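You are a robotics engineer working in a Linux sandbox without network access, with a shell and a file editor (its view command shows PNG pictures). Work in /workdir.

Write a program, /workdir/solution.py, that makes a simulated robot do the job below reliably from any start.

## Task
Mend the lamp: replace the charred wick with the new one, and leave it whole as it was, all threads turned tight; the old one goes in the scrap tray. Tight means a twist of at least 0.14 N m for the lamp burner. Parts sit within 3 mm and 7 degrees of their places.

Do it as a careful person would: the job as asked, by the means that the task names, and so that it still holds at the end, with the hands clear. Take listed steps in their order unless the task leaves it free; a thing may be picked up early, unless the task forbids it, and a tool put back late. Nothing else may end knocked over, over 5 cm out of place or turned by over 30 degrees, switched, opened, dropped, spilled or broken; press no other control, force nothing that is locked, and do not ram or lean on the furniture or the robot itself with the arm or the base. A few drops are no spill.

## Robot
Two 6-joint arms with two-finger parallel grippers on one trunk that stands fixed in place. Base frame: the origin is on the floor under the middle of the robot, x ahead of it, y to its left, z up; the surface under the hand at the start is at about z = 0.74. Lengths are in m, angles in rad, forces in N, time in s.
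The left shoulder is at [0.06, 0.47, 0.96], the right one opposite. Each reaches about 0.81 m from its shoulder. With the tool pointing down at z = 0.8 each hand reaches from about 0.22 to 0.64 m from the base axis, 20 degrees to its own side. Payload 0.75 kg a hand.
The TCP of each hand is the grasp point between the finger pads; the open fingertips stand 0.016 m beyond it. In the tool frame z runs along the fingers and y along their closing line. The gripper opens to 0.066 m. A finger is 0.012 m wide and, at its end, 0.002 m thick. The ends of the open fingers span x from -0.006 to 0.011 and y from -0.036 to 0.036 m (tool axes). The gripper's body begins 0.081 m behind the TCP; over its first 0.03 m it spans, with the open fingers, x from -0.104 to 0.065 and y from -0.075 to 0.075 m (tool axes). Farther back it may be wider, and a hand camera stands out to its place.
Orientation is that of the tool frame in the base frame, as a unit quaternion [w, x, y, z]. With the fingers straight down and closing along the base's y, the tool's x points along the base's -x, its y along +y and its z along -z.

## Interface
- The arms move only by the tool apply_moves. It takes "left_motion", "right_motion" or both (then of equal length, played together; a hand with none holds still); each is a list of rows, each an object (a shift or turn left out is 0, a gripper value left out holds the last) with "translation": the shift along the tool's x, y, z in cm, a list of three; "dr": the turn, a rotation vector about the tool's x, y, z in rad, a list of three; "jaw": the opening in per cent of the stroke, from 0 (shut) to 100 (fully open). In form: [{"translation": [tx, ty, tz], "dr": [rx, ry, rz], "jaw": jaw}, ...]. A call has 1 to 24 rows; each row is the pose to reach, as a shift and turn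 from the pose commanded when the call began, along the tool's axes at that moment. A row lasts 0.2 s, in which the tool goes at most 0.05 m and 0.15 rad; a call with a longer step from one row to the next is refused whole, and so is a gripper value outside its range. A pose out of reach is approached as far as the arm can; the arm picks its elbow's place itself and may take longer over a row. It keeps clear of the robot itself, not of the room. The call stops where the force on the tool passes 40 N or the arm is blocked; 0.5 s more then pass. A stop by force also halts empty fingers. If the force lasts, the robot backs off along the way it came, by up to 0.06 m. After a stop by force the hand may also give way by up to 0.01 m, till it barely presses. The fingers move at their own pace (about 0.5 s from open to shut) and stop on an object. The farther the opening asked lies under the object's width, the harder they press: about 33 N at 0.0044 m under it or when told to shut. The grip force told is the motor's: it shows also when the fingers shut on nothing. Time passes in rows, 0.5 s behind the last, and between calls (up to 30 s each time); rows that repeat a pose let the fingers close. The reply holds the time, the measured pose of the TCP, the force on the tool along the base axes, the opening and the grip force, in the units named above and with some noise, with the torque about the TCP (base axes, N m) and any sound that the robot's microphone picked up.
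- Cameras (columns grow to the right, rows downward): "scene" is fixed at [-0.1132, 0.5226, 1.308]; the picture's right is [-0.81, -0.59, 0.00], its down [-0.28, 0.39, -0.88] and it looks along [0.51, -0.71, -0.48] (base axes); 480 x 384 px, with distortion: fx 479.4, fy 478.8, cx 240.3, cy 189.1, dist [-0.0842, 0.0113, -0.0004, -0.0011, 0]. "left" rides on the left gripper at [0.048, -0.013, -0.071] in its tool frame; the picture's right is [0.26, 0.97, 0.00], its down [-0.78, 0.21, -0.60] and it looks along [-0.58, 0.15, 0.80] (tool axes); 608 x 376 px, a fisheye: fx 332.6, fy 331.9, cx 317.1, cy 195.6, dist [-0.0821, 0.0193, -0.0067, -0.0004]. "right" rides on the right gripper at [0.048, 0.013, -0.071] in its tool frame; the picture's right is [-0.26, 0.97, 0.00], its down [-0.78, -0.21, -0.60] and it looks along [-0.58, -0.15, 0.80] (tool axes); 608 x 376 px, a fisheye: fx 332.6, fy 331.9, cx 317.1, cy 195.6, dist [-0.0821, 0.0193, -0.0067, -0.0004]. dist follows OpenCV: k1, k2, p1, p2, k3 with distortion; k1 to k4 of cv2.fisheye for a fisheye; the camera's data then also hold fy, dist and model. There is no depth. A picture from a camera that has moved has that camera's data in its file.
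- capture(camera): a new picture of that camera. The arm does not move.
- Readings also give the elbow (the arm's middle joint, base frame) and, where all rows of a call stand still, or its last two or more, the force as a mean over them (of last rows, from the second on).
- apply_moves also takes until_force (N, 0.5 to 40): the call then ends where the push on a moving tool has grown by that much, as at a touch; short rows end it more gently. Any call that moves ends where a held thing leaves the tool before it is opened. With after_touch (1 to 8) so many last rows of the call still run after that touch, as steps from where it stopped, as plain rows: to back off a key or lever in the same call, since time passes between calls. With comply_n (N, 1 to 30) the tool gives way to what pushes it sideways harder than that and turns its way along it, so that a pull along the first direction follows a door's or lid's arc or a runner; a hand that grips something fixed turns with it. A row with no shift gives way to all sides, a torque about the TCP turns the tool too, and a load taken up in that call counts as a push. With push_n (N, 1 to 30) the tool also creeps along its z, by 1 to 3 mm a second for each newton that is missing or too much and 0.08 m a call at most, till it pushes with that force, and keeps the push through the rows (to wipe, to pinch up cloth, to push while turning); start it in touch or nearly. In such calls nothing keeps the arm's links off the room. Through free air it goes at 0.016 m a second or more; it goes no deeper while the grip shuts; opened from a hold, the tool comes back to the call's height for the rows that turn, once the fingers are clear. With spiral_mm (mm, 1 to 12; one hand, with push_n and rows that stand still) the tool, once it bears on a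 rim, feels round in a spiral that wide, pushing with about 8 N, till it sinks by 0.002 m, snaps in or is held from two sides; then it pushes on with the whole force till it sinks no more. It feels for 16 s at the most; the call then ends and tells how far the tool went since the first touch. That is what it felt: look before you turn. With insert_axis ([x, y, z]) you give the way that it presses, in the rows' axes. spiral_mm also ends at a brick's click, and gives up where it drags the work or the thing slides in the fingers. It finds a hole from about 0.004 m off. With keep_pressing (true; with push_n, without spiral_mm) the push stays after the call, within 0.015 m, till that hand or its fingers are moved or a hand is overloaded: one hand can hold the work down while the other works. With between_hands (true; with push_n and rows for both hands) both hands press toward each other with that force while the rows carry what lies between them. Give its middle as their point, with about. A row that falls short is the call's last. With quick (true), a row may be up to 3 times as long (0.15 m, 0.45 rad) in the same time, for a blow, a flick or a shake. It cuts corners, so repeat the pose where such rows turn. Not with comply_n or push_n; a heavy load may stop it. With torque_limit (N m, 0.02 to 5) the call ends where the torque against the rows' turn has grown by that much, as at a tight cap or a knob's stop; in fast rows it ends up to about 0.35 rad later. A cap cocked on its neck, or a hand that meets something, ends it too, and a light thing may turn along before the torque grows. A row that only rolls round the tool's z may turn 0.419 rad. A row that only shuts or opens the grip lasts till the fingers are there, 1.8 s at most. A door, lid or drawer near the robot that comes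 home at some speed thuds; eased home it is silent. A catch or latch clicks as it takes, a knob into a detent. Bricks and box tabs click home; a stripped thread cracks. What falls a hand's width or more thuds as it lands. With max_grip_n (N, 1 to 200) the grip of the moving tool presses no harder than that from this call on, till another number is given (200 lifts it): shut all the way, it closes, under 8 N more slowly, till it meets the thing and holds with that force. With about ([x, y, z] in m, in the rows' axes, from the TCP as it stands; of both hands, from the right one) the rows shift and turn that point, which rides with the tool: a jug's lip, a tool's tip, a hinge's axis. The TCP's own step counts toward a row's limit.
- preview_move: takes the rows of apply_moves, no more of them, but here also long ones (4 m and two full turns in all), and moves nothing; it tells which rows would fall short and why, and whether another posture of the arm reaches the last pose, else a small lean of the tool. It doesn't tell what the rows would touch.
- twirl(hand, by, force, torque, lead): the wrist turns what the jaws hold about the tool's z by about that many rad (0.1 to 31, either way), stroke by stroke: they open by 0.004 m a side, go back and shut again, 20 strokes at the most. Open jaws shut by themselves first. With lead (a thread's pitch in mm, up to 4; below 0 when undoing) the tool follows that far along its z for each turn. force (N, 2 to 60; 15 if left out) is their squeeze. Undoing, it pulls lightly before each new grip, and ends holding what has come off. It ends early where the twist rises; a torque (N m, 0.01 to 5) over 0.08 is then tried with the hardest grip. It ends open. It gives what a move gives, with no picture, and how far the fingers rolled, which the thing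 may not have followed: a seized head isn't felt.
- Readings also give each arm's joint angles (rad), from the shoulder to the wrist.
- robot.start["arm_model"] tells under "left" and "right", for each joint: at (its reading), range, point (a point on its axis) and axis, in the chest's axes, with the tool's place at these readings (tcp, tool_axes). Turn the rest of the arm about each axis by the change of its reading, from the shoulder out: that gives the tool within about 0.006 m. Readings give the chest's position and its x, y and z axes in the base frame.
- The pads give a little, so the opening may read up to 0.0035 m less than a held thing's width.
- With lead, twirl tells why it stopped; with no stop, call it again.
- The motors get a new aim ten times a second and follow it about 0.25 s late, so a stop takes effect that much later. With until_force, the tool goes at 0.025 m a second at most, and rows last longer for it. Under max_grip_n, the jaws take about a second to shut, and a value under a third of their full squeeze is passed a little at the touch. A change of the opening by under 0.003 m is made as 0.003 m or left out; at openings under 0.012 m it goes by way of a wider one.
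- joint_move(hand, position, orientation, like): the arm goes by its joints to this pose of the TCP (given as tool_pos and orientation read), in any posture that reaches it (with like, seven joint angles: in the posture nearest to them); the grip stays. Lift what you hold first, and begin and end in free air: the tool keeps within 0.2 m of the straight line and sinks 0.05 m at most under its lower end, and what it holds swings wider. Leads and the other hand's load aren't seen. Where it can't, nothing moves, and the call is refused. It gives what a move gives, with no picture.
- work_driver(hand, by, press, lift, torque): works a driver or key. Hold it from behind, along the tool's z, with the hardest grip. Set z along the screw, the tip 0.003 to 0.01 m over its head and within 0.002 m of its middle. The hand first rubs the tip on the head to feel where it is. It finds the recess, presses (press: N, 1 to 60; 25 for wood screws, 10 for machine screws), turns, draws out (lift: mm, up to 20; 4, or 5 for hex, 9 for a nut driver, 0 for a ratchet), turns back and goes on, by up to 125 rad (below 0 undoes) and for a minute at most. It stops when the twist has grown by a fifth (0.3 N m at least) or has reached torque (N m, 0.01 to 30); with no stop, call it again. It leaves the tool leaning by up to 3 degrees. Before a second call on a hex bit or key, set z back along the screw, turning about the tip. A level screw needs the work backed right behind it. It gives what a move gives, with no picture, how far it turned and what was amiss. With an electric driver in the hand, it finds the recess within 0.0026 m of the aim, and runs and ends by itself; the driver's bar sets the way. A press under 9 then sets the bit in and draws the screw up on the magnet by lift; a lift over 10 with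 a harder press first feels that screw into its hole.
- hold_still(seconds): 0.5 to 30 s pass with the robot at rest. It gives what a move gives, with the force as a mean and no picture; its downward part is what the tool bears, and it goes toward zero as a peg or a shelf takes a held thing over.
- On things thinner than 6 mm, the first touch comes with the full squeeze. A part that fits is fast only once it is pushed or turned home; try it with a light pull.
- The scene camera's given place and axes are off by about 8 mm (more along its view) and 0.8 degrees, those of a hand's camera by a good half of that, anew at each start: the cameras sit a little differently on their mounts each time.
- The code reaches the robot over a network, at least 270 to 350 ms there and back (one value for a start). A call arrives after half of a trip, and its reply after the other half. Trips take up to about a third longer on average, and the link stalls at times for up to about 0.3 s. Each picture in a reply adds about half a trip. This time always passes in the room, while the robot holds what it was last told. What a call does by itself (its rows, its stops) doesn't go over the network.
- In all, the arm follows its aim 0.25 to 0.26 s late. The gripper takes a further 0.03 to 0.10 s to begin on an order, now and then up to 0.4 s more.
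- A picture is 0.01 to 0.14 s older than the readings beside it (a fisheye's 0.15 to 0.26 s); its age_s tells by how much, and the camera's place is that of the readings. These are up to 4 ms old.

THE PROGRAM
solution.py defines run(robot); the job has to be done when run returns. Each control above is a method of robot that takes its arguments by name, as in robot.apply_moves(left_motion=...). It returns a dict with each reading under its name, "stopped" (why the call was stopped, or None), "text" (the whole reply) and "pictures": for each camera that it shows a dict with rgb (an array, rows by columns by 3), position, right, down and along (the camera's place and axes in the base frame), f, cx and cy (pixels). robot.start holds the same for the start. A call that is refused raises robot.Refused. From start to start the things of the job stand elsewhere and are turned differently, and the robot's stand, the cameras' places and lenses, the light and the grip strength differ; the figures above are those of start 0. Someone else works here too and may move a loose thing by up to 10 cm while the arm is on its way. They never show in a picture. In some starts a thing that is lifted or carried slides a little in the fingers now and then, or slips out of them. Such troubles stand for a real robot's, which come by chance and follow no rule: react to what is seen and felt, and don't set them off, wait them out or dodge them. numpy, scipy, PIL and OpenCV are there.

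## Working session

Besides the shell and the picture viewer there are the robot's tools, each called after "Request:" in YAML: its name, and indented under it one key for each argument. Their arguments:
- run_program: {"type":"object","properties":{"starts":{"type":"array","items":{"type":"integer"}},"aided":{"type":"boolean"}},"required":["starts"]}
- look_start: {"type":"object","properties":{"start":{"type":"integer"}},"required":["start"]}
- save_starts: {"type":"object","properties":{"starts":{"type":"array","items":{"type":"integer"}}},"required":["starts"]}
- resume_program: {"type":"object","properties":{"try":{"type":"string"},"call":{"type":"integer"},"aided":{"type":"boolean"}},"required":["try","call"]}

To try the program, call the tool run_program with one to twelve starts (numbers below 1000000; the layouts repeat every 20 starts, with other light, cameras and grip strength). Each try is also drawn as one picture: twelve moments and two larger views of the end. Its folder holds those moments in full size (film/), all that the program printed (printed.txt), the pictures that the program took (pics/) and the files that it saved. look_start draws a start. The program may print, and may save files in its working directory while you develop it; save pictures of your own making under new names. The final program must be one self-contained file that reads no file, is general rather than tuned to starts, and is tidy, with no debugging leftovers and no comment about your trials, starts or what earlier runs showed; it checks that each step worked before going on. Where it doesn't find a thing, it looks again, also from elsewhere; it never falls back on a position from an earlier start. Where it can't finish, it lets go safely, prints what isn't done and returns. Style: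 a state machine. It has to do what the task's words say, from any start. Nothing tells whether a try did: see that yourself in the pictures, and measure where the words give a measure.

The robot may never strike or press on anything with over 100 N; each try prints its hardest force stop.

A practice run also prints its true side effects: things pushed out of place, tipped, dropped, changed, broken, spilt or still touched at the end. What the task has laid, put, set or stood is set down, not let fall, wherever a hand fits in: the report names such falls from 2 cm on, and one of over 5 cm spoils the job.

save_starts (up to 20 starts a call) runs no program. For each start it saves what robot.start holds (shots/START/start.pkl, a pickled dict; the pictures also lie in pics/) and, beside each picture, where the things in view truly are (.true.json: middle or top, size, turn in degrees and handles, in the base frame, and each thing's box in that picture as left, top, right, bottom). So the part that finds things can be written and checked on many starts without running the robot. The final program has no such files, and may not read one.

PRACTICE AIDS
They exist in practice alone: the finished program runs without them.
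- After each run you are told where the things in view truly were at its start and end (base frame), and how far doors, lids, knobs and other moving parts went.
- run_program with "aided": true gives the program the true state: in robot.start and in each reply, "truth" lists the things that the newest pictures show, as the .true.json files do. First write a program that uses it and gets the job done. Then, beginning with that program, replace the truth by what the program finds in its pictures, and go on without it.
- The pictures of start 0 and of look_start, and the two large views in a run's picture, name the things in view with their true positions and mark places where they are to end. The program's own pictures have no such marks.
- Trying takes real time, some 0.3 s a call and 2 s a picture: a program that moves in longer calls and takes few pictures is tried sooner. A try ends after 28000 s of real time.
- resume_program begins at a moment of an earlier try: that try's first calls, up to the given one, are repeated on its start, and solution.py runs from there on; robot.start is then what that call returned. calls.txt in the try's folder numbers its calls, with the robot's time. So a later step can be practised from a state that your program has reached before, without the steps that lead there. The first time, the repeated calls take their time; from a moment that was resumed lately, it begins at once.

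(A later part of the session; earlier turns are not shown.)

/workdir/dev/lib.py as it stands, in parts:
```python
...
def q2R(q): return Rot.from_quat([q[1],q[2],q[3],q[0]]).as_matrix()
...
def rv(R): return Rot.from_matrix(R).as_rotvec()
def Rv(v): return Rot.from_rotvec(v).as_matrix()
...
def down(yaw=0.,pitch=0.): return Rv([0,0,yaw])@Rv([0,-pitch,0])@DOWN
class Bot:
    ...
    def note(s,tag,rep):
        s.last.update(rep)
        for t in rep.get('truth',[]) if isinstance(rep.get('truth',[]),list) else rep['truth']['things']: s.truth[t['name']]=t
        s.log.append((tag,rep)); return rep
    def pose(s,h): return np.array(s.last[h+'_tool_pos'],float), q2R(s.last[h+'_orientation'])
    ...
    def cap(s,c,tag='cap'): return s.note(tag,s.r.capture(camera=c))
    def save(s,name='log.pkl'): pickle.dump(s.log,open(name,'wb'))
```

View /workdir/view/a.png

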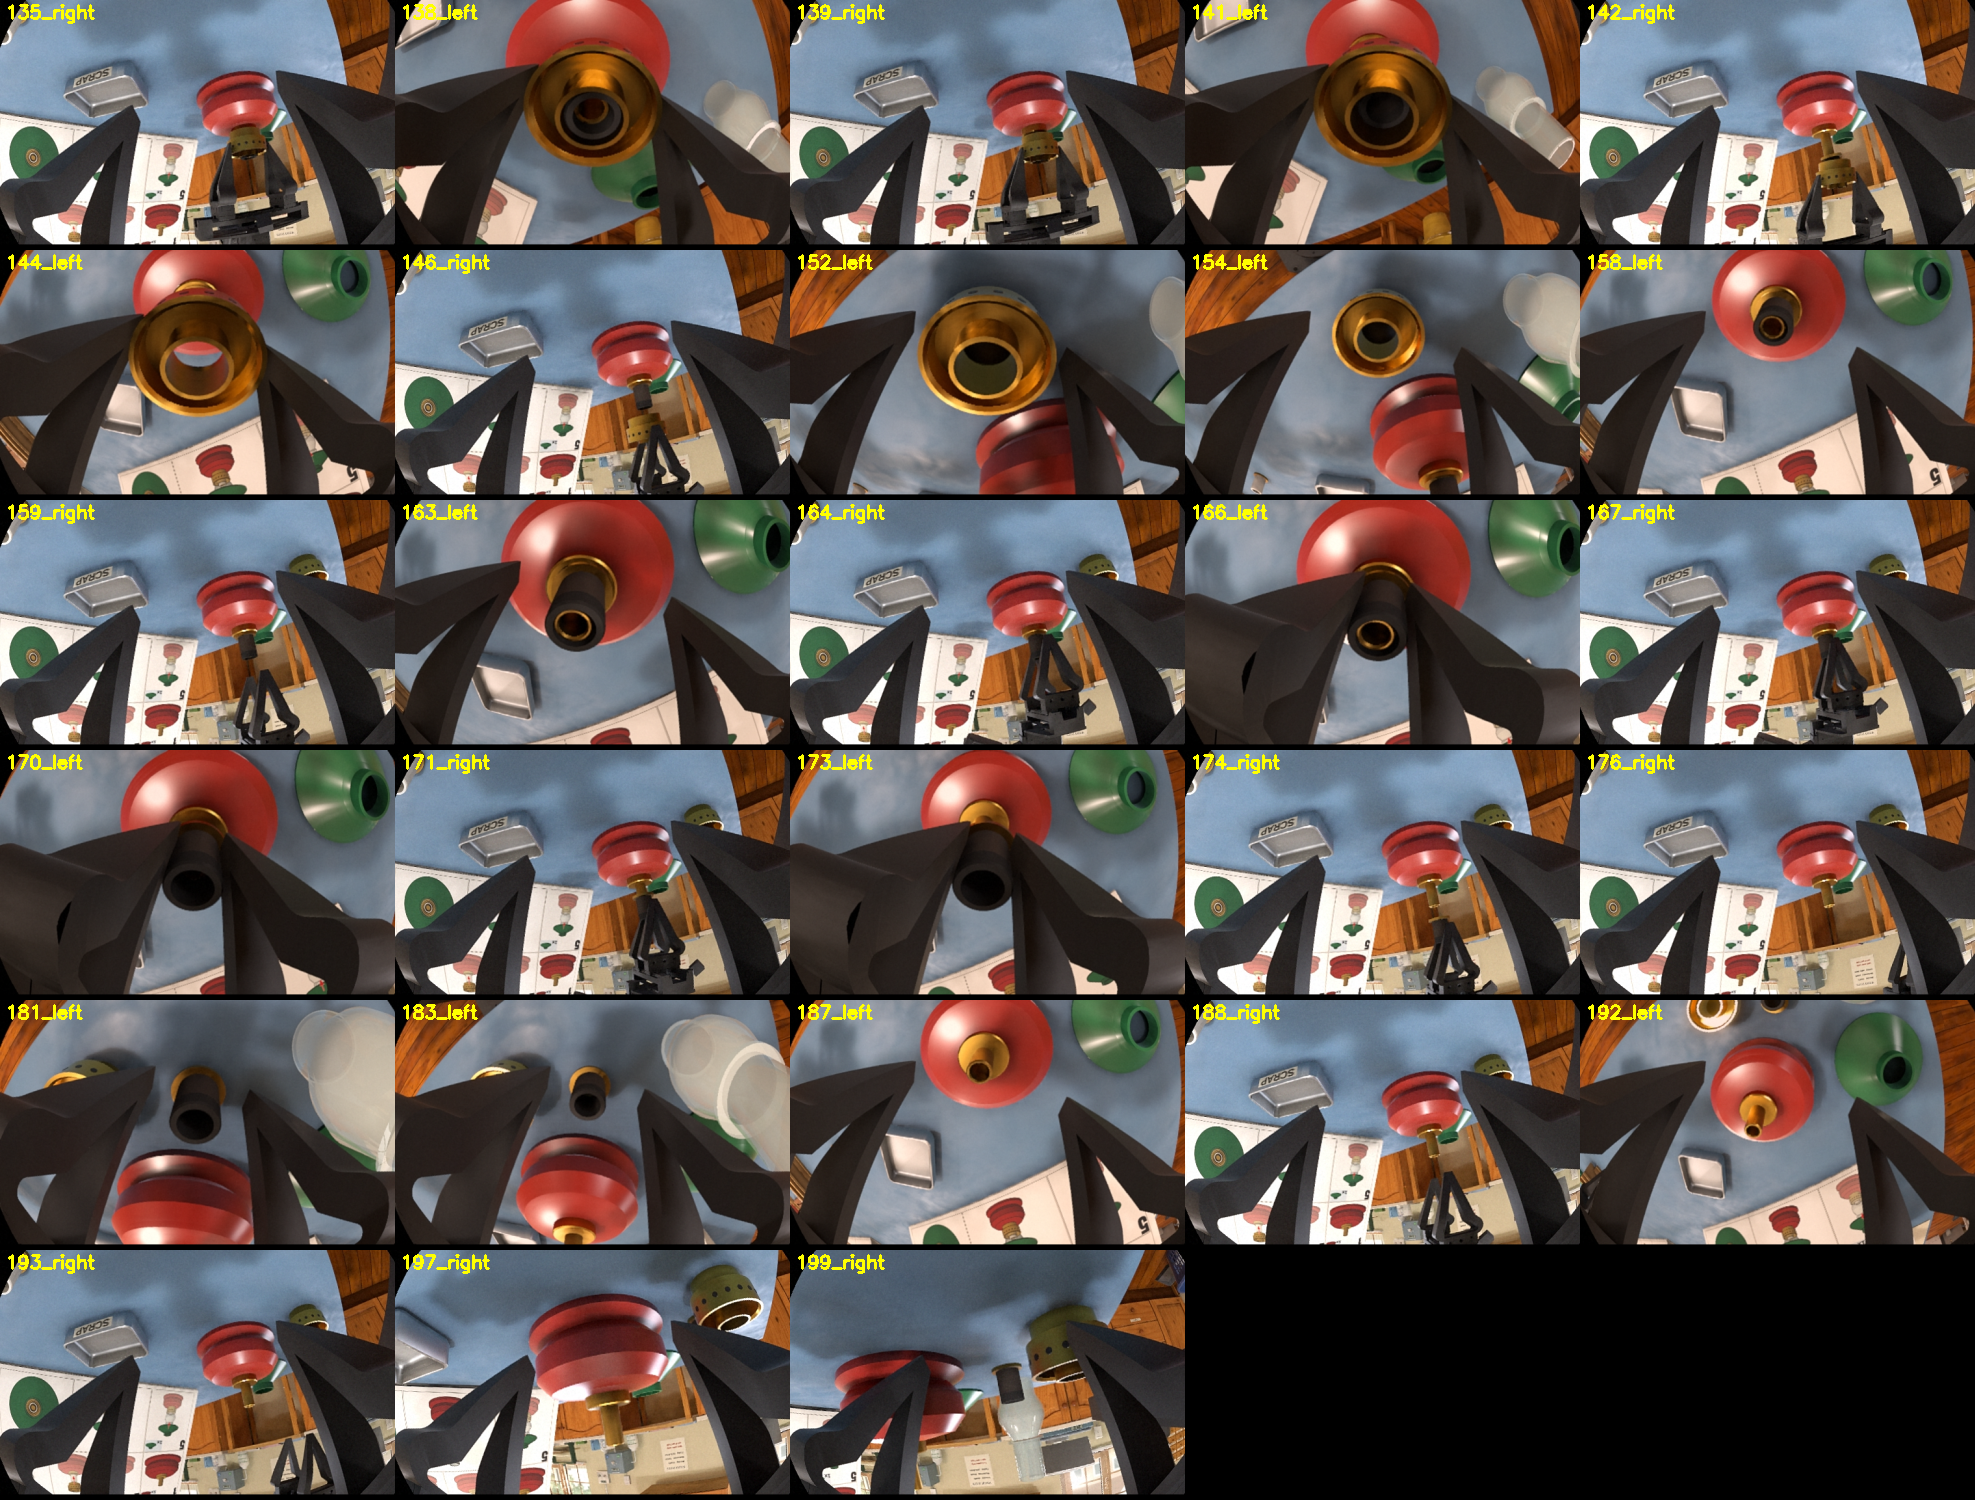

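```bash
cd /workdir; cat > dev/geo.py <<'E'
import numpy as np, cv2, json, pickle
from scipy.spatial.transform import Rotation as Rot
np.set_printoptions(precision=4, suppress=True, linewidth=170)
def load(path):
    d=json.load(open(path+'.json')); d['rgb']=cv2.imread(path+'.png')[:,:,::-1].copy(); return d
def camRt(d):
    R=np.array([d['right'],d['down'],d['along']],float).T
    u,s,v=np.linalg.svd(R); return u@v, np.array(d['position'],float)
def proj_c(d,X):
    k=d['dist']
    if d['model']=='fisheye':
        r=np.hypot(X[...,0],X[...,1])+1e-12; th=np.arctan2(r,X[...,2]); t2=th*th
        s=th*(1+t2*(k[0]+t2*(k[1]+t2*(k[2]+t2*k[3]))))/r
        return np.stack([d['f']*s*X[...,0]+d['cx'],d['fy']*s*X[...,1]+d['cy']],-1)
    x=X[...,0]/X[...,2]; y=X[...,1]/X[...,2]; r2=x*x+y*y; s=1+r2*(k[0]+r2*(k[1]+r2*k[4]))
    return np.stack([d['f']*(x*s+2*k[2]*x*y+k[3]*(r2+2*x*x))+d['cx'],d['fy']*(y*s+k[2]*(r2+2*y*y)+2*k[3]*x*y)+d['cy']],-1)
def proj(d,X,Rt=None):
    R,t=Rt or camRt(d); return proj_c(d,(X-t)@R)
def sideview(d,c,z0,z1,w=0.065,ppm=6000,Rt=None):
    R,t=Rt or camRt(d); v=np.array([c[0]-t[0],c[1]-t[1],0]); v/=np.linalg.norm(v); u=np.array([v[1],-v[0],0])
    a=np.arange(-w,w,1/ppm); z=np.arange(z1,z0,-1/ppm)
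    X=np.array([c[0],c[1],0])+a[None,:,None]*u+z[:,None,None]*np.array([0,0,1.])
    p=proj(d,X,(R,t)).astype(np.float32)
    im=cv2.remap(d['rgb'][:,:,::-1].copy(),p[...,0],p[...,1],cv2.INTER_CUBIC)
    for zz in np.arange(np.ceil(z0*100)/100,z1,0.01):
        y=int((z1-zz)*ppm); cv2.line(im,(0,y),(12,y),(0,255,255),1); cv2.putText(im,f'{zz*1000-740:.0f}',(14,y+4),0,0.4,(0,255,255),1)
    for aa in np.arange(-0.06,0.061,0.01):
        x=int((aa+w)*ppm); cv2.line(im,(x,0),(x,12),(0,255,255),1)
    return im
E
cat > dev/v1.py <<'E'
import sys; sys.path.insert(0,'dev')
from geo import *
a=sideview(load('runs/006_start7/pics/197_right'),(0.407,0.123),0.70,0.85,ppm=5000)
b=sideview(load('runs/003_start7/pics/039_right'),(0.41,0.12),0.79,0.94,ppm=5000)
c=sideview(load('runs/002_start7/pics/015_right'),(0.41,0.12),0.79,0.94,ppm=5000)
h=min(x.shape[0] for x in (a,b,c))
cv2.imwrite('view/a.png',np.hstack([a[:h],b[:h],c[:h]]))
ims=[cv2.imread(f) for f in ['runs/006_start7/pics/199_right.png','runs/006_start7/pics/144_left.png','runs/006_start7/pics/187_left.png']]
cr=[ims[0][40:340,280:580],ims[1][0:300,150:450],ims[2][0:300,150:450]]
cv2.imwrite('view/b.png',cv2.resize(np.hstack(cr),None,fx=2.1,fy=2.1,interpolation=cv2.INTER_CUBIC))
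E
python3 dev/v1.py
```

```text
(no output)
```

View /workdir/view/a.png

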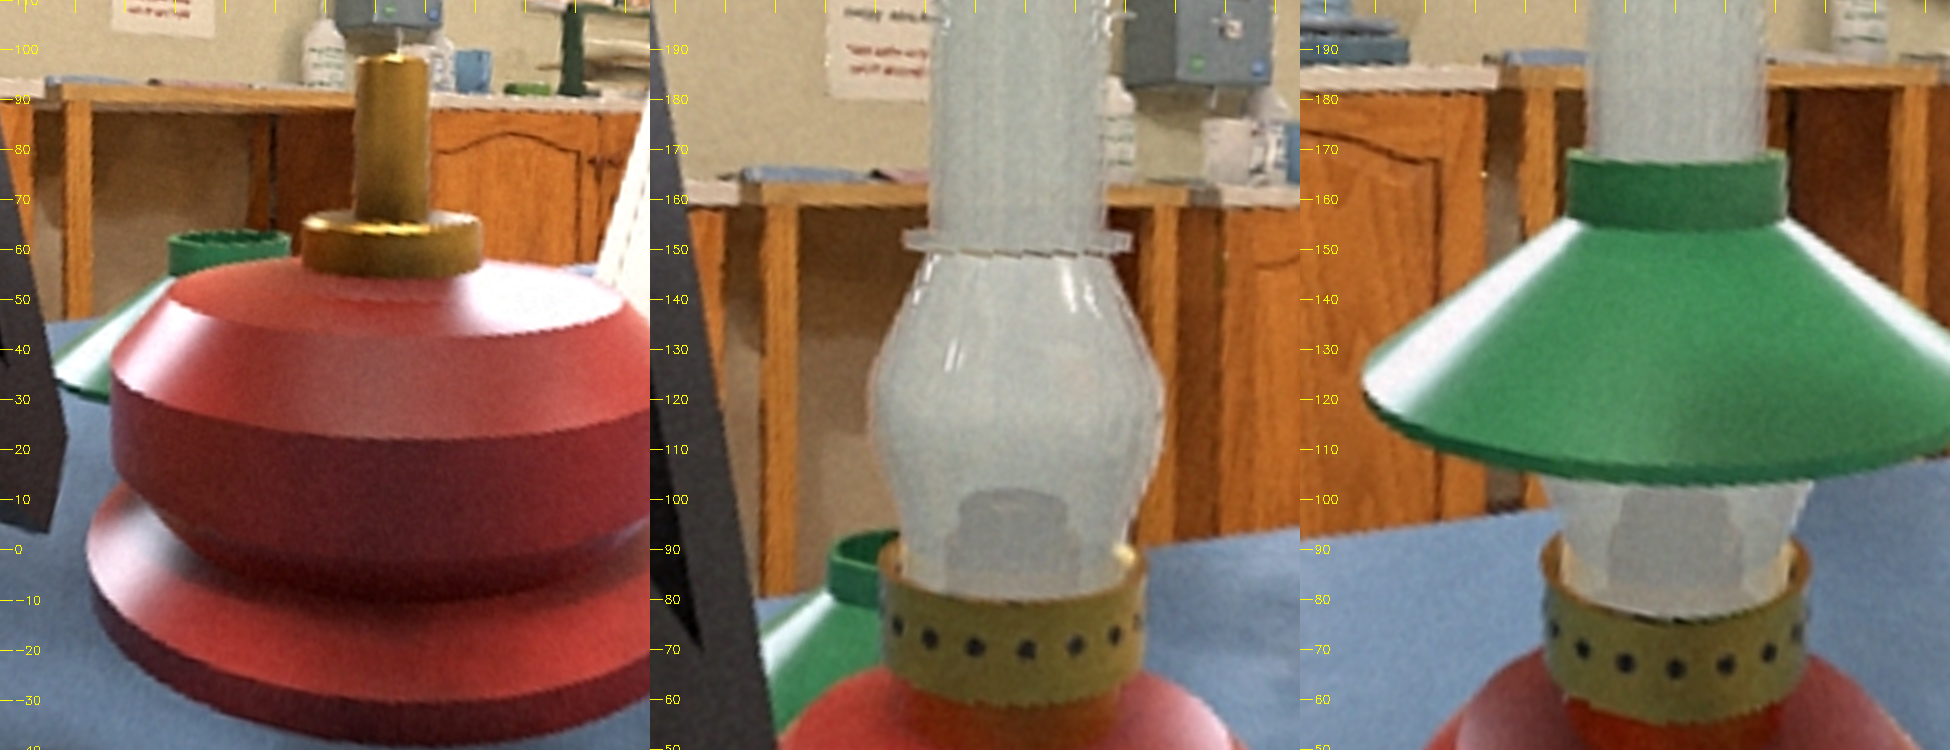

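View /workdir/view/b.png

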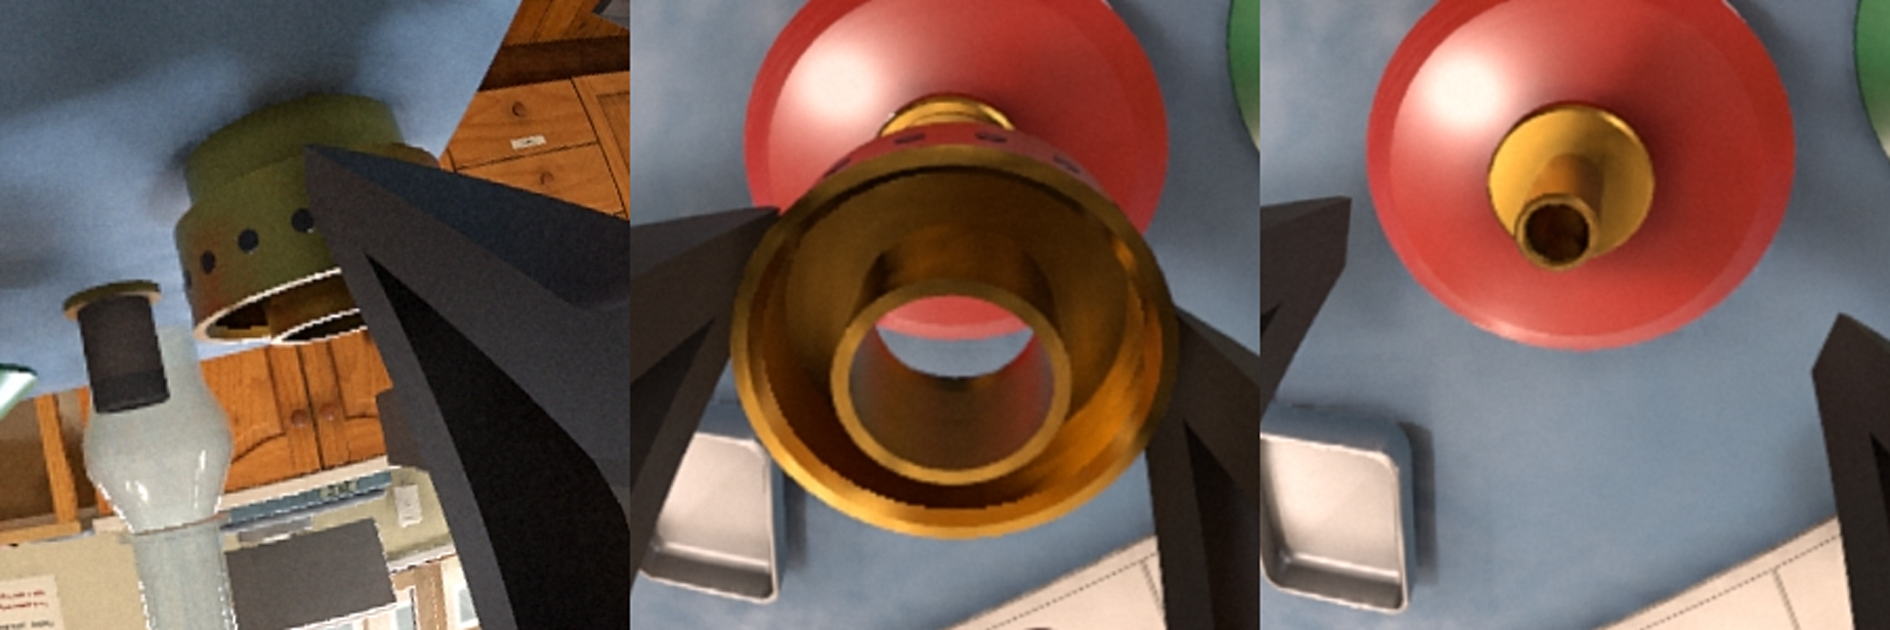

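```bash
cd /workdir; cat > dev/e5.py <<'E'
def run(robot):
    b=Bot(robot); rng=np.random.default_rng(0); data=[]
    cmd={h:b.pose(h) for h in ('left','right')}
    def mv(h,p1,R1,hold=1,jaw=None,step=0.03,tag='mv'):
        p,R=cmd[h]; t=R.T@(np.array(p1)-p); w=rv(R.T@R1)
        n=max(1,int(np.ceil(max(np.linalg.norm(t)/step,np.linalg.norm(w)/0.14))))
        rows=[dict(translation=list(t*100*i/n),dr=list(w*i/n)) for i in list(range(1,n+1))+[n]*hold]
        if jaw is not None:
            for r in rows: r['jaw']=jaw
        r=b.note(tag,robot.apply_moves(**{h+'_motion':rows})); cmd[h]=(np.array(p1,float),R1)
        data.append((tag,h,cmd[h][0],R1,{k:v for k,v in r.items() if k not in('pictures','truth','text')}))
        if r['stopped']: print(r['stopped'])
    L=np.array(b.truth['paraffin lamp foot']['centre'])
    mv('right',[0.3,-0.25,0.95],down(0.6))
    for h in ('right','left'):
        if h=='right': mv(h,[L[0]-0.02,-0.15,0.84],down(0.0))
        else: mv(h,[L[0]-0.02,L[1]+0.17,1.0],down(0.0)); mv(h,[L[0]-0.02,L[1]+0.14,0.84],down(0.0))
        for j in (100,60,30,0):
            mv(h,*cmd[h],jaw=j,hold=3); b.cap(h,'finger')
        mv(h,*cmd[h],jaw=100,hold=3)
    h='left'; mv(h,[L[0]-0.02,L[1]+0.17,1.0],down(0.0))
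    yaw=np.arctan2(L[1]-0.47,L[0]-0.06); D=down(yaw); c=np.array([L[0]-0.04,L[1]+0.04,0.99])
    mv(h,c,D)
    for i in range(70):
        s=[0.004,0.01,0.02][i%3]
        mv(h,c+rng.normal(size=3)*s*[1,1,0.7],Rv(rng.normal(size=3)*s*2.5)@D,hold=i%2*2,tag='rnd')
        if i%3==2: b.cap(h,'rnd')
    for a in (-1.4,-0.7,0,0.7,1.4,2.1,2.8):
        mv(h,[L[0],L[1],1.0],down(yaw+a),tag='roll'); b.cap(h,'roll')
    b.note('h',robot.hold_still(seconds=10)); data.append(('hold',h,*cmd[h],{k:v for k,v in b.last.items() if k not in('pictures','truth','text')}))
    pickle.dump(data,open('data.pkl','wb')); b.save()
E
cat dev/lib.py dev/e5.py > solution.py
python3 - <<'E'
import pickle,numpy as np,sys
sys.path.insert(0,'/workdir/dev')
from lib import *
for s in range(0,20,3):
    st=pickle.load(open(f'/workdir/shots/{s}/start.pkl','rb'))
    for h in ('left','right'):
        p=np.array(st[h+'_tool_pos']); R=q2R(st[h+'_orientation']); c=st['pictures'][h]
        print(s,h,R.T@(c['position']-p),R.T@c['right'],R.T@c['along'],c['f'],c['cx'],c['cy'],c['dist'])
E
```

```text
0 left [ 0.0473 -0.0122 -0.0703] [0.258  0.9661 0.0005] [-0.5777  0.1538  0.8017] 332.6 317.1 195.6 [-0.0821  0.0193 -0.0067 -0.0004]
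0 right [ 0.0492  0.0134 -0.0708] [-0.255   0.9669 -0.0005] [-0.5767 -0.1517  0.8027] 332.6 317.1 195.6 [-0.0821  0.0193 -0.0067 -0.0004]
3 left [ 0.0475 -0.013  -0.0707] [0.2575 0.9662 0.0016] [-0.5766  0.1524  0.8027] 332.6 317.1 195.6 [-0.0821  0.0193 -0.0067 -0.0004]
3 right [ 0.0481  0.0139 -0.0706] [-0.256   0.9667  0.0003] [-0.577  -0.153   0.8022] 332.6 317.1 195.6 [-0.0821  0.0193 -0.0067 -0.0004]
6 left [ 0.0471 -0.0122 -0.0703] [0.2559 0.9667 0.0002] [-0.5775  0.1527  0.802 ] 332.6 317.1 195.6 [-0.0821  0.0193 -0.0067 -0.0004]
6 right [ 0.0491  0.0136 -0.0707] [-0.2561  0.9667 -0.0009] [-0.5767 -0.152   0.8027] 332.6 317.1 195.6 [-0.0821  0.0193 -0.0067 -0.0004]
9 left [ 0.0475 -0.0134 -0.0704] [ 0.2551  0.9669 -0.0004] [-0.5773  0.1526  0.8021] 332.6 317.1 195.6 [-0.0821  0.0193 -0.0067 -0.0004]
9 right [ 0.0477  0.0137 -0.0707] [-0.2582  0.9662 -0.0018] [-0.5766 -0.1525  0.8027] 332.6 317.1 195.6 [-0.0821  0.0193 -0.0067 -0.0004]
12 left [ 0.0485 -0.0135 -0.0706] [0.2569 0.9664 0.0001] [-0.5768  0.1532  0.8025] 332.6 317.1 195.6 [-0.0821  0.0193 -0.0067 -0.0004]
12 right [ 0.0467  0.0127 -0.0708] [-0.256   0.9667 -0.001 ] [-0.5765 -0.1517  0.8029] 332.6 317.1 195.6 [-0.0821  0.0193 -0.0067 -0.0004]
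15 left [ 0.0475 -0.0123 -0.0705] [0.2571 0.9663 0.003 ] [-0.5776  0.1512  0.8022] 332.6 317.1 195.6 [-0.0821  0.0193 -0.0067 -0.0004]
15 right [ 0.0489  0.0127 -0.0709] [-0.2553  0.9668  0.0023] [-0.5775 -0.1545  0.8017] 332.6 317.1 195.6 [-0.0821  0.0193 -0.0067 -0.0004]
18 left [ 0.0484 -0.012  -0.0708] [0.2568 0.9665 0.0002] [-0.5771  0.1532  0.8022] 332.6 317.1 195.6 [-0.0821  0.0193 -0.0067 -0.0004]
18 right [ 0.0483  0.0117 -0.0707] [-0.2553  0.9668 -0.0001] [-0.5759 -0.1519  0.8033] 332.6 317.1 195.6 [-0.0821  0.0193 -0.0067 -0.0004]
```

Request:
run_program:
  starts: [7,6,14]
  aided: true

```text
start 7: the program ran to its end; ended at 172 s after 132 calls; force stops 0; side effects: none; picture: runs/007_start7/film.png
truly, at the start (base frame, m): new wick middle [0.422, -0.172, 0.756], turned -174.0 degrees; lamp chimney middle [0.41, 0.12, 0.872], turned -90.0 degrees; lamp shade middle [0.41, 0.12, 0.88], turned -90.0 degrees; lamp burner middle [0.41, 0.12, 0.81], turned -90.0 degrees; lamp scrap top [0.485, -0.034, 0.744], turned -35.0 degrees; paraffin lamp foot middle [0.41, 0.12, 0.786], turned -90.0 degrees; scrap tray middle [0.485, -0.034, 0.751], turned -35.0 degrees; mould side middle [0.44, -0.369, 0.773], turned 180.0 degrees
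truly, at the end (base frame, m): new wick middle [0.422, -0.172, 0.756], turned -174.0 degrees; lamp chimney middle [0.41, 0.12, 0.872], turned -90.0 degrees; lamp shade middle [0.41, 0.12, 0.88], turned -90.0 degrees; lamp burner middle [0.41, 0.12, 0.81], turned -90.0 degrees; charred wick middle [0.41, 0.12, 0.818], turned -90.0 degrees; lamp scrap top [0.485, -0.034, 0.744], turned -35.0 degrees; scrap tray middle [0.485, -0.034, 0.751], turned -35.0 degrees; paraffin lamp foot middle [0.41, 0.12, 0.786], turned -90.0 degrees; mould side middle [0.44, -0.369, 0.773], turned 180.0 degrees; mould side middle [0.44, -0.413, 0.773], turned 180.0 degrees; long divider middle [0.44, -0.459, 0.77], turned 0.0 degrees; leaflet middle [0.698, 0.031, 0.873], turned -80.0 degrees

start 6: the program ran to its end; ended at 178 s after 132 calls; force stops 0; side effects: none; picture: runs/007_start6/film.png
truly, at the start (base frame, m): new wick middle [0.395, -0.036, 0.756], turned -73.0 degrees; lamp chimney middle [0.41, 0.12, 0.872], turned -90.0 degrees; lamp shade middle [0.41, 0.12, 0.88], turned -90.0 degrees; lamp burner middle [0.41, 0.12, 0.81], turned -90.0 degrees; lamp scrap top [0.303, -0.091, 0.744], turned -23.0 degrees; scrap tray middle [0.303, -0.091, 0.751], turned -23.0 degrees; paraffin lamp foot middle [0.41, 0.12, 0.786], turned -90.0 degrees; mould side middle [0.44, -0.368, 0.773], turned 180.0 degrees; leaflet middle [0.717, -0.011, 0.873], turned -110.0 degrees; mould side middle [0.44, -0.412, 0.773], turned 180.0 degrees
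truly, at the end (base frame, m): new wick middle [0.395, -0.036, 0.756], turned -73.0 degrees; lamp chimney middle [0.41, 0.12, 0.872], turned -90.0 degrees; lamp shade middle [0.41, 0.12, 0.88], turned -90.0 degrees; lamp burner middle [0.41, 0.12, 0.81], turned -90.0 degrees; lamp scrap top [0.303, -0.091, 0.744], turned -23.0 degrees; scrap tray middle [0.303, -0.091, 0.751], turned -23.0 degrees; paraffin lamp foot middle [0.41, 0.12, 0.786], turned -90.0 degrees; mould side middle [0.44, -0.368, 0.773], turned 180.0 degrees; mould side middle [0.44, -0.412, 0.773], turned 180.0 degrees; long divider middle [0.44, -0.459, 0.77], turned 0.0 degrees; leaflet middle [0.717, -0.011, 0.873], turned -110.0 degrees

start 14: the program ran to its end; ended at 178 s after 132 calls; force stops 0; side effects: none; picture: runs/007_start14/film.png
truly, at the start (base frame, m): new wick middle [0.47, 0.029, 0.756], turned 115.0 degrees; lamp chimney middle [0.36, 0.17, 0.872], turned -90.0 degrees; lamp shade middle [0.36, 0.17, 0.88], turned -90.0 degrees; lamp burner middle [0.36, 0.17, 0.81], turned -90.0 degrees; lamp scrap top [0.293, -0.009, 0.744], turned -57.0 degrees; scrap tray middle [0.293, -0.009, 0.751], turned -57.0 degrees; paraffin lamp foot middle [0.36, 0.17, 0.786], turned -90.0 degrees; leaflet middle [0.685, 0.05, 0.873], turned -80.0 degrees; mould side middle [0.39, -0.318, 0.773], turned 180.0 degrees; mould side middle [0.39, -0.362, 0.773], turned 180.0 degrees
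truly, at the end (base frame, m): new wick middle [0.47, 0.029, 0.756], turned 115.0 degrees; lamp chimney middle [0.36, 0.17, 0.872], turned -90.0 degrees; lamp shade middle [0.36, 0.17, 0.88], turned -90.0 degrees; lamp burner middle [0.36, 0.17, 0.81], turned -90.0 degrees; lamp scrap top [0.293, -0.009, 0.744], turned -57.0 degrees; scrap tray middle [0.293, -0.009, 0.751], turned -57.0 degrees; mould side middle [0.39, -0.318, 0.773], turned 180.0 degrees; mould side middle [0.39, -0.362, 0.773], turned 180.0 degrees; paraffin lamp foot middle [0.36, 0.17, 0.786], turned -90.0 degrees; long divider middle [0.39, -0.409, 0.77], turned 0.0 degrees; leaflet middle [0.685, 0.05, 0.873], turned -80.0 degrees; clamping frame middle [0.302, -0.58, 0.757], turned -90.0 degrees
```

```bash
cd /workdir; cat > dev/kin.py <<'E'
import sys; sys.path.insert(0,'dev')
from lib import *
J=[0,1,3,4,5,6]
class Arm:
    def __init__(s,start,h):
        m=start['arm_model'][h]; s.at=np.array(m['at'])[J]; s.pt=np.array(m['point'])[J]+[0,0,0.96]
        s.ax=np.array(m['axis'])[J]; s.ax/=np.linalg.norm(s.ax,axis=1)[:,None]
        s.tcp=np.array(m['tcp'])+[0,0,0.96]; u,_,v=np.linalg.svd(np.array(m['tool_axes']).T); s.R=u@v
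    def fk(s,q):
        R=np.eye(3); t=np.zeros(3); A=[];P=[]
        for i in range(6):
            A.append(R@s.ax[i]); P.append(R@s.pt[i]+t)
            Ri=Rv(s.ax[i]*(q[i]-s.at[i])); t=t+R@(s.pt[i]-Ri@s.pt[i]); R=R@Ri
        p=R@s.tcp+t; A=np.array(A)
        return p,R@s.R,np.vstack([np.cross(A,p-np.array(P)).T,A.T])
    def ik(s,p,R,q):
        q=np.array(q,float)
        for i in range(20):
            p0,R0,Jm=s.fk(q); e=np.r_[p-p0,rv(R@R0.T)]; q+=np.linalg.solve(Jm,e)
            if np.abs(e).max()<1e-7: break
        return q
if __name__=='__main__':
  for st in (7,6,14):
    log=pickle.load(open(f'runs/007_start{st}/log.pkl','rb')); data=pickle.load(open(f'runs/007_start{st}/data.pkl','rb'))
    a=Arm(log[0][1],'left'); E=[];T=[];DQ=[];fe=[];prev=None;Q=[];ce=[]
    for tag,h,p,R,r in data:
        if h!='left': continue
        q=np.array(r['left_joint angles'])[J]; pf,Rf,Jm=a.fk(q)
        fe.append(np.r_[(pf-r['left_tool_pos'])*1000,np.degrees(rv(Rf@q2R(r['left_orientation']).T))])
        qc=a.ik(p,R,q); tau=Jm.T@np.r_[r['left_force'],r['left_torque']]
        if tag=='rnd' : E.append(qc-q);T.append(tau);DQ.append(q-prev)
        prev=q
    fe=np.array(fe);E=np.array(E);T=np.array(T);DQ=np.array(DQ)
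    print('fk err mean',fe.mean(0),'sd',fe.std(0))
    for j in range(6):
        k=np.polyfit(E[:,j],T[:,j],1); up=DQ[:,j]>0.004; dn=DQ[:,j]<-0.004
        print(j,'k',k.round(2),'res',np.std(T[:,j]-np.polyval(k,E[:,j])).round(3),'up mrad',(E[up,j].mean()*1e3).round(1),(E[up,j].std()*1e3).round(1),'dn',(E[dn,j].mean()*1e3).round(1),(E[dn,j].std()*1e3).round(1), 'range',(E[:,j].min()*1e3).round(1),(E[:,j].max()*1e3).round(1))
    if st==7:
        for j in (1,2,4):
            o=np.argsort(DQ[:,j]); print(j,[(int(DQ[i,j]*1e3),int(E[i,j]*1e3)) for i in o[::2]])
    print('hold',np.array(data[-1][4]['left_tool_pos'])-data[-2][4]['left_tool_pos'])
    ce=[q2R(r0['left_orientation']).T@(r['pictures']['left']['position']-r0['left_tool_pos']) for (_,r0),(t,r) in zip(log,log[1:]) if t=='rnd' and 'taken' in r]
    print('cam in tool',np.mean(ce,0),np.std(ce,0)*1000)
E
python3 dev/kin.py
```

```text
fk err mean [ 0.0124  0.1179  0.0825  0.0055 -0.0037  0.0147] sd [0.2582 0.243  0.2957 0.0552 0.0652 0.0638]
0 k [-27.61   0.07] res 0.217 up mrad 5.5 2.2 dn -1.4 2.7 range -6.7 10.3
1 k [23.34  0.48] res 0.623 up mrad 8.8 3.6 dn -13.8 2.8 range -20.2 15.3
2 k [-241.68   -1.  ] res 1.352 up mrad 4.3 3.6 dn -13.1 5.6 range -24.8 11.9
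3 k [-8.64 -0.02] res 0.128 up mrad 0.3 2.5 dn -5.5 2.1 range -9.5 5.6
4 k [140.95  -0.17] res 1.636 up mrad 3.8 4.5 dn -1.6 3.3 range -9.3 13.1
5 k [-13.37   0.03] res 0.051 up mrad 7.5 3.1 dn -2.1 3.3 range -8.6 15.9
1 [(-174, -20), (-133, -12), (-103, -13), (-89, -11), (-74, -11), (-65, -15), (-35, -14), (-24, -15), (-20, -13), (-18, -15), (-13, -17), (-9, -17), (-5, -13), (-2, -14), (0, -5), (0, 0), (0, -3), (1, -16), (2, -11), (2, 6), (4, 12), (4, 7), (9, 5), (13, 13), (20, 9), (27, 10), (38, 7), (40, 10), (42, 6), (46, 11), (52, 9), (61, 11), (77, 14), (95, 4), (134, 10)]
2 [(-236, -16), (-167, -11), (-157, -22), (-132, -11), (-123, -17), (-114, -14), (-85, -10), (-71, -16), (-68, -9), (-58, -14), (-46, -14), (-44, -9), (-40, -6), (-34, -8), (-20, -2), (-12, -10), (-9, -2), (-2, -7), (0, -12), (3, 7), (4, 4), (9, 0), (14, 1), (18, 3), (29, -1), (36, 8), (46, 0), (53, 8), (83, 0), (98, 4), (125, 2), (163, 1), (179, 9), (187, 5), (226, 8)]
4 [(-181, 0), (-149, 0), (-119, -3), (-92, -6), (-90, 0), (-80, -4), (-70, 0), (-62, 0), (-58, -3), (-52, -5), (-44, 3), (-39, -2), (-28, -2), (-23, -1), (-14, 0), (-10, -4), (-4, 2), (0, 1), (4, 2), (10, -2), (16, 2), (30, 2), (32, 3), (34, 3), (47, 2), (49, 5), (53, 1), (60, -3), (76, 13), (83, 10), (88, 11), (96, -1), (110, 4), (117, 9), (134, 6)]
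hold [ 0.0005 -0.0004 -0.0001]
cam in tool [ 0.0484 -0.0122 -0.0706] [0.3005 0.1754 0.236 ]
fk err mean [-0.0826 -0.      0.0306 -0.0137  0.0044  0.0011] sd [0.2561 0.2922 0.3153 0.0572 0.0633 0.0745]
0 k [-43.05   0.02] res 0.236 up mrad 4.4 2.6 dn -2.5 2.3 range -6.9 11.7
1 k [22.92  0.53] res 0.619 up mrad 6.1 3.7 dn -16.4 4.0 range -24.8 12.8
2 k [-236.16    0.13] res 1.595 up mrad 7.3 5.4 dn -7.6 5.5 range -17.4 22.9
3 k [-6.63  0.01] res 0.147 up mrad 3.0 2.6 dn -3.2 2.5 range -7.8 7.2
4 k [85.12  0.2 ] res 1.716 up mrad -0.1 3.8 dn -3.8 4.4 range -14.0 6.8
5 k [-11.59   0.01] res 0.05 up mrad 5.7 2.7 dn -4.0 3.2 range -9.2 10.2
hold [ 0.      0.0003 -0.0013]
cam in tool [ 0.0478 -0.0119 -0.0704] [0.2113 0.2213 0.2437]
fk err mean [-0.0105 -0.0265 -0.0304 -0.0028 -0.0068  0.006 ] sd [0.2422 0.2229 0.324  0.0672 0.0634 0.0597]
0 k [-34.6   -0.05] res 0.229 up mrad 3.9 2.2 dn -4.7 2.0 range -9.4 9.8
1 k [25.3   0.36] res 0.593 up mrad 8.0 4.1 dn -11.3 2.7 range -16.0 14.3
2 k [-245.22   -0.63] res 0.915 up mrad 6.4 3.1 dn -12.7 3.4 range -21.7 13.4
3 k [-3.19  0.  ] res 0.162 up mrad 6.2 2.8 dn 0.3 2.4 range -3.9 13.2
4 k [133.81  -0.07] res 1.372 up mrad 4.0 3.1 dn -3.1 2.5 range -9.9 11.8
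5 k [-10.59  -0.01] res 0.054 up mrad 3.8 3.6 dn -6.7 3.2 range -15.1 12.0
hold [0.0006 0.     0.0001]
cam in tool [ 0.0482 -0.0122 -0.0706] [0.4347 0.3119 0.2895]
```

```bash
cd /workdir; cat > dev/v2.py <<'E'
import pickle,numpy as np,cv2
log=pickle.load(open('runs/007_start7/log.pkl','rb'))
ims=[];last=None
for t,r in log:
    if 'left_gripper_width' in r: last=r
    if t=='finger' and 'left' in r['pictures']:
        im=r['pictures']['left']['rgb'][:,:,::-1]; im=(255*(im/255.)**0.55).astype(np.uint8); print(last['left_gripper_width'])
        im=cv2.resize(im,None,fx=1.6,fy=1.6,interpolation=cv2.INTER_CUBIC)
        for x in range(0,608,50): cv2.putText(im,str(x),(int(x*1.6),10),0,0.35,(0,0,255),1); cv2.line(im,(int(x*1.6),0),(int(x*1.6),16),(0,0,255))
        for y in range(0,376,50): cv2.putText(im,str(y),(0,int(y*1.6)),0,0.35,(0,0,255),1); cv2.line(im,(0,int(y*1.6)),(16,int(y*1.6)),(0,0,255))
        ims.append(im)
cv2.imwrite('view/a.png',np.vstack([np.hstack(ims[:2]),np.hstack(ims[2:])]))
E
python3 dev/v2.py
```

```text
0.066
0.0399
0.0201
0.0
```

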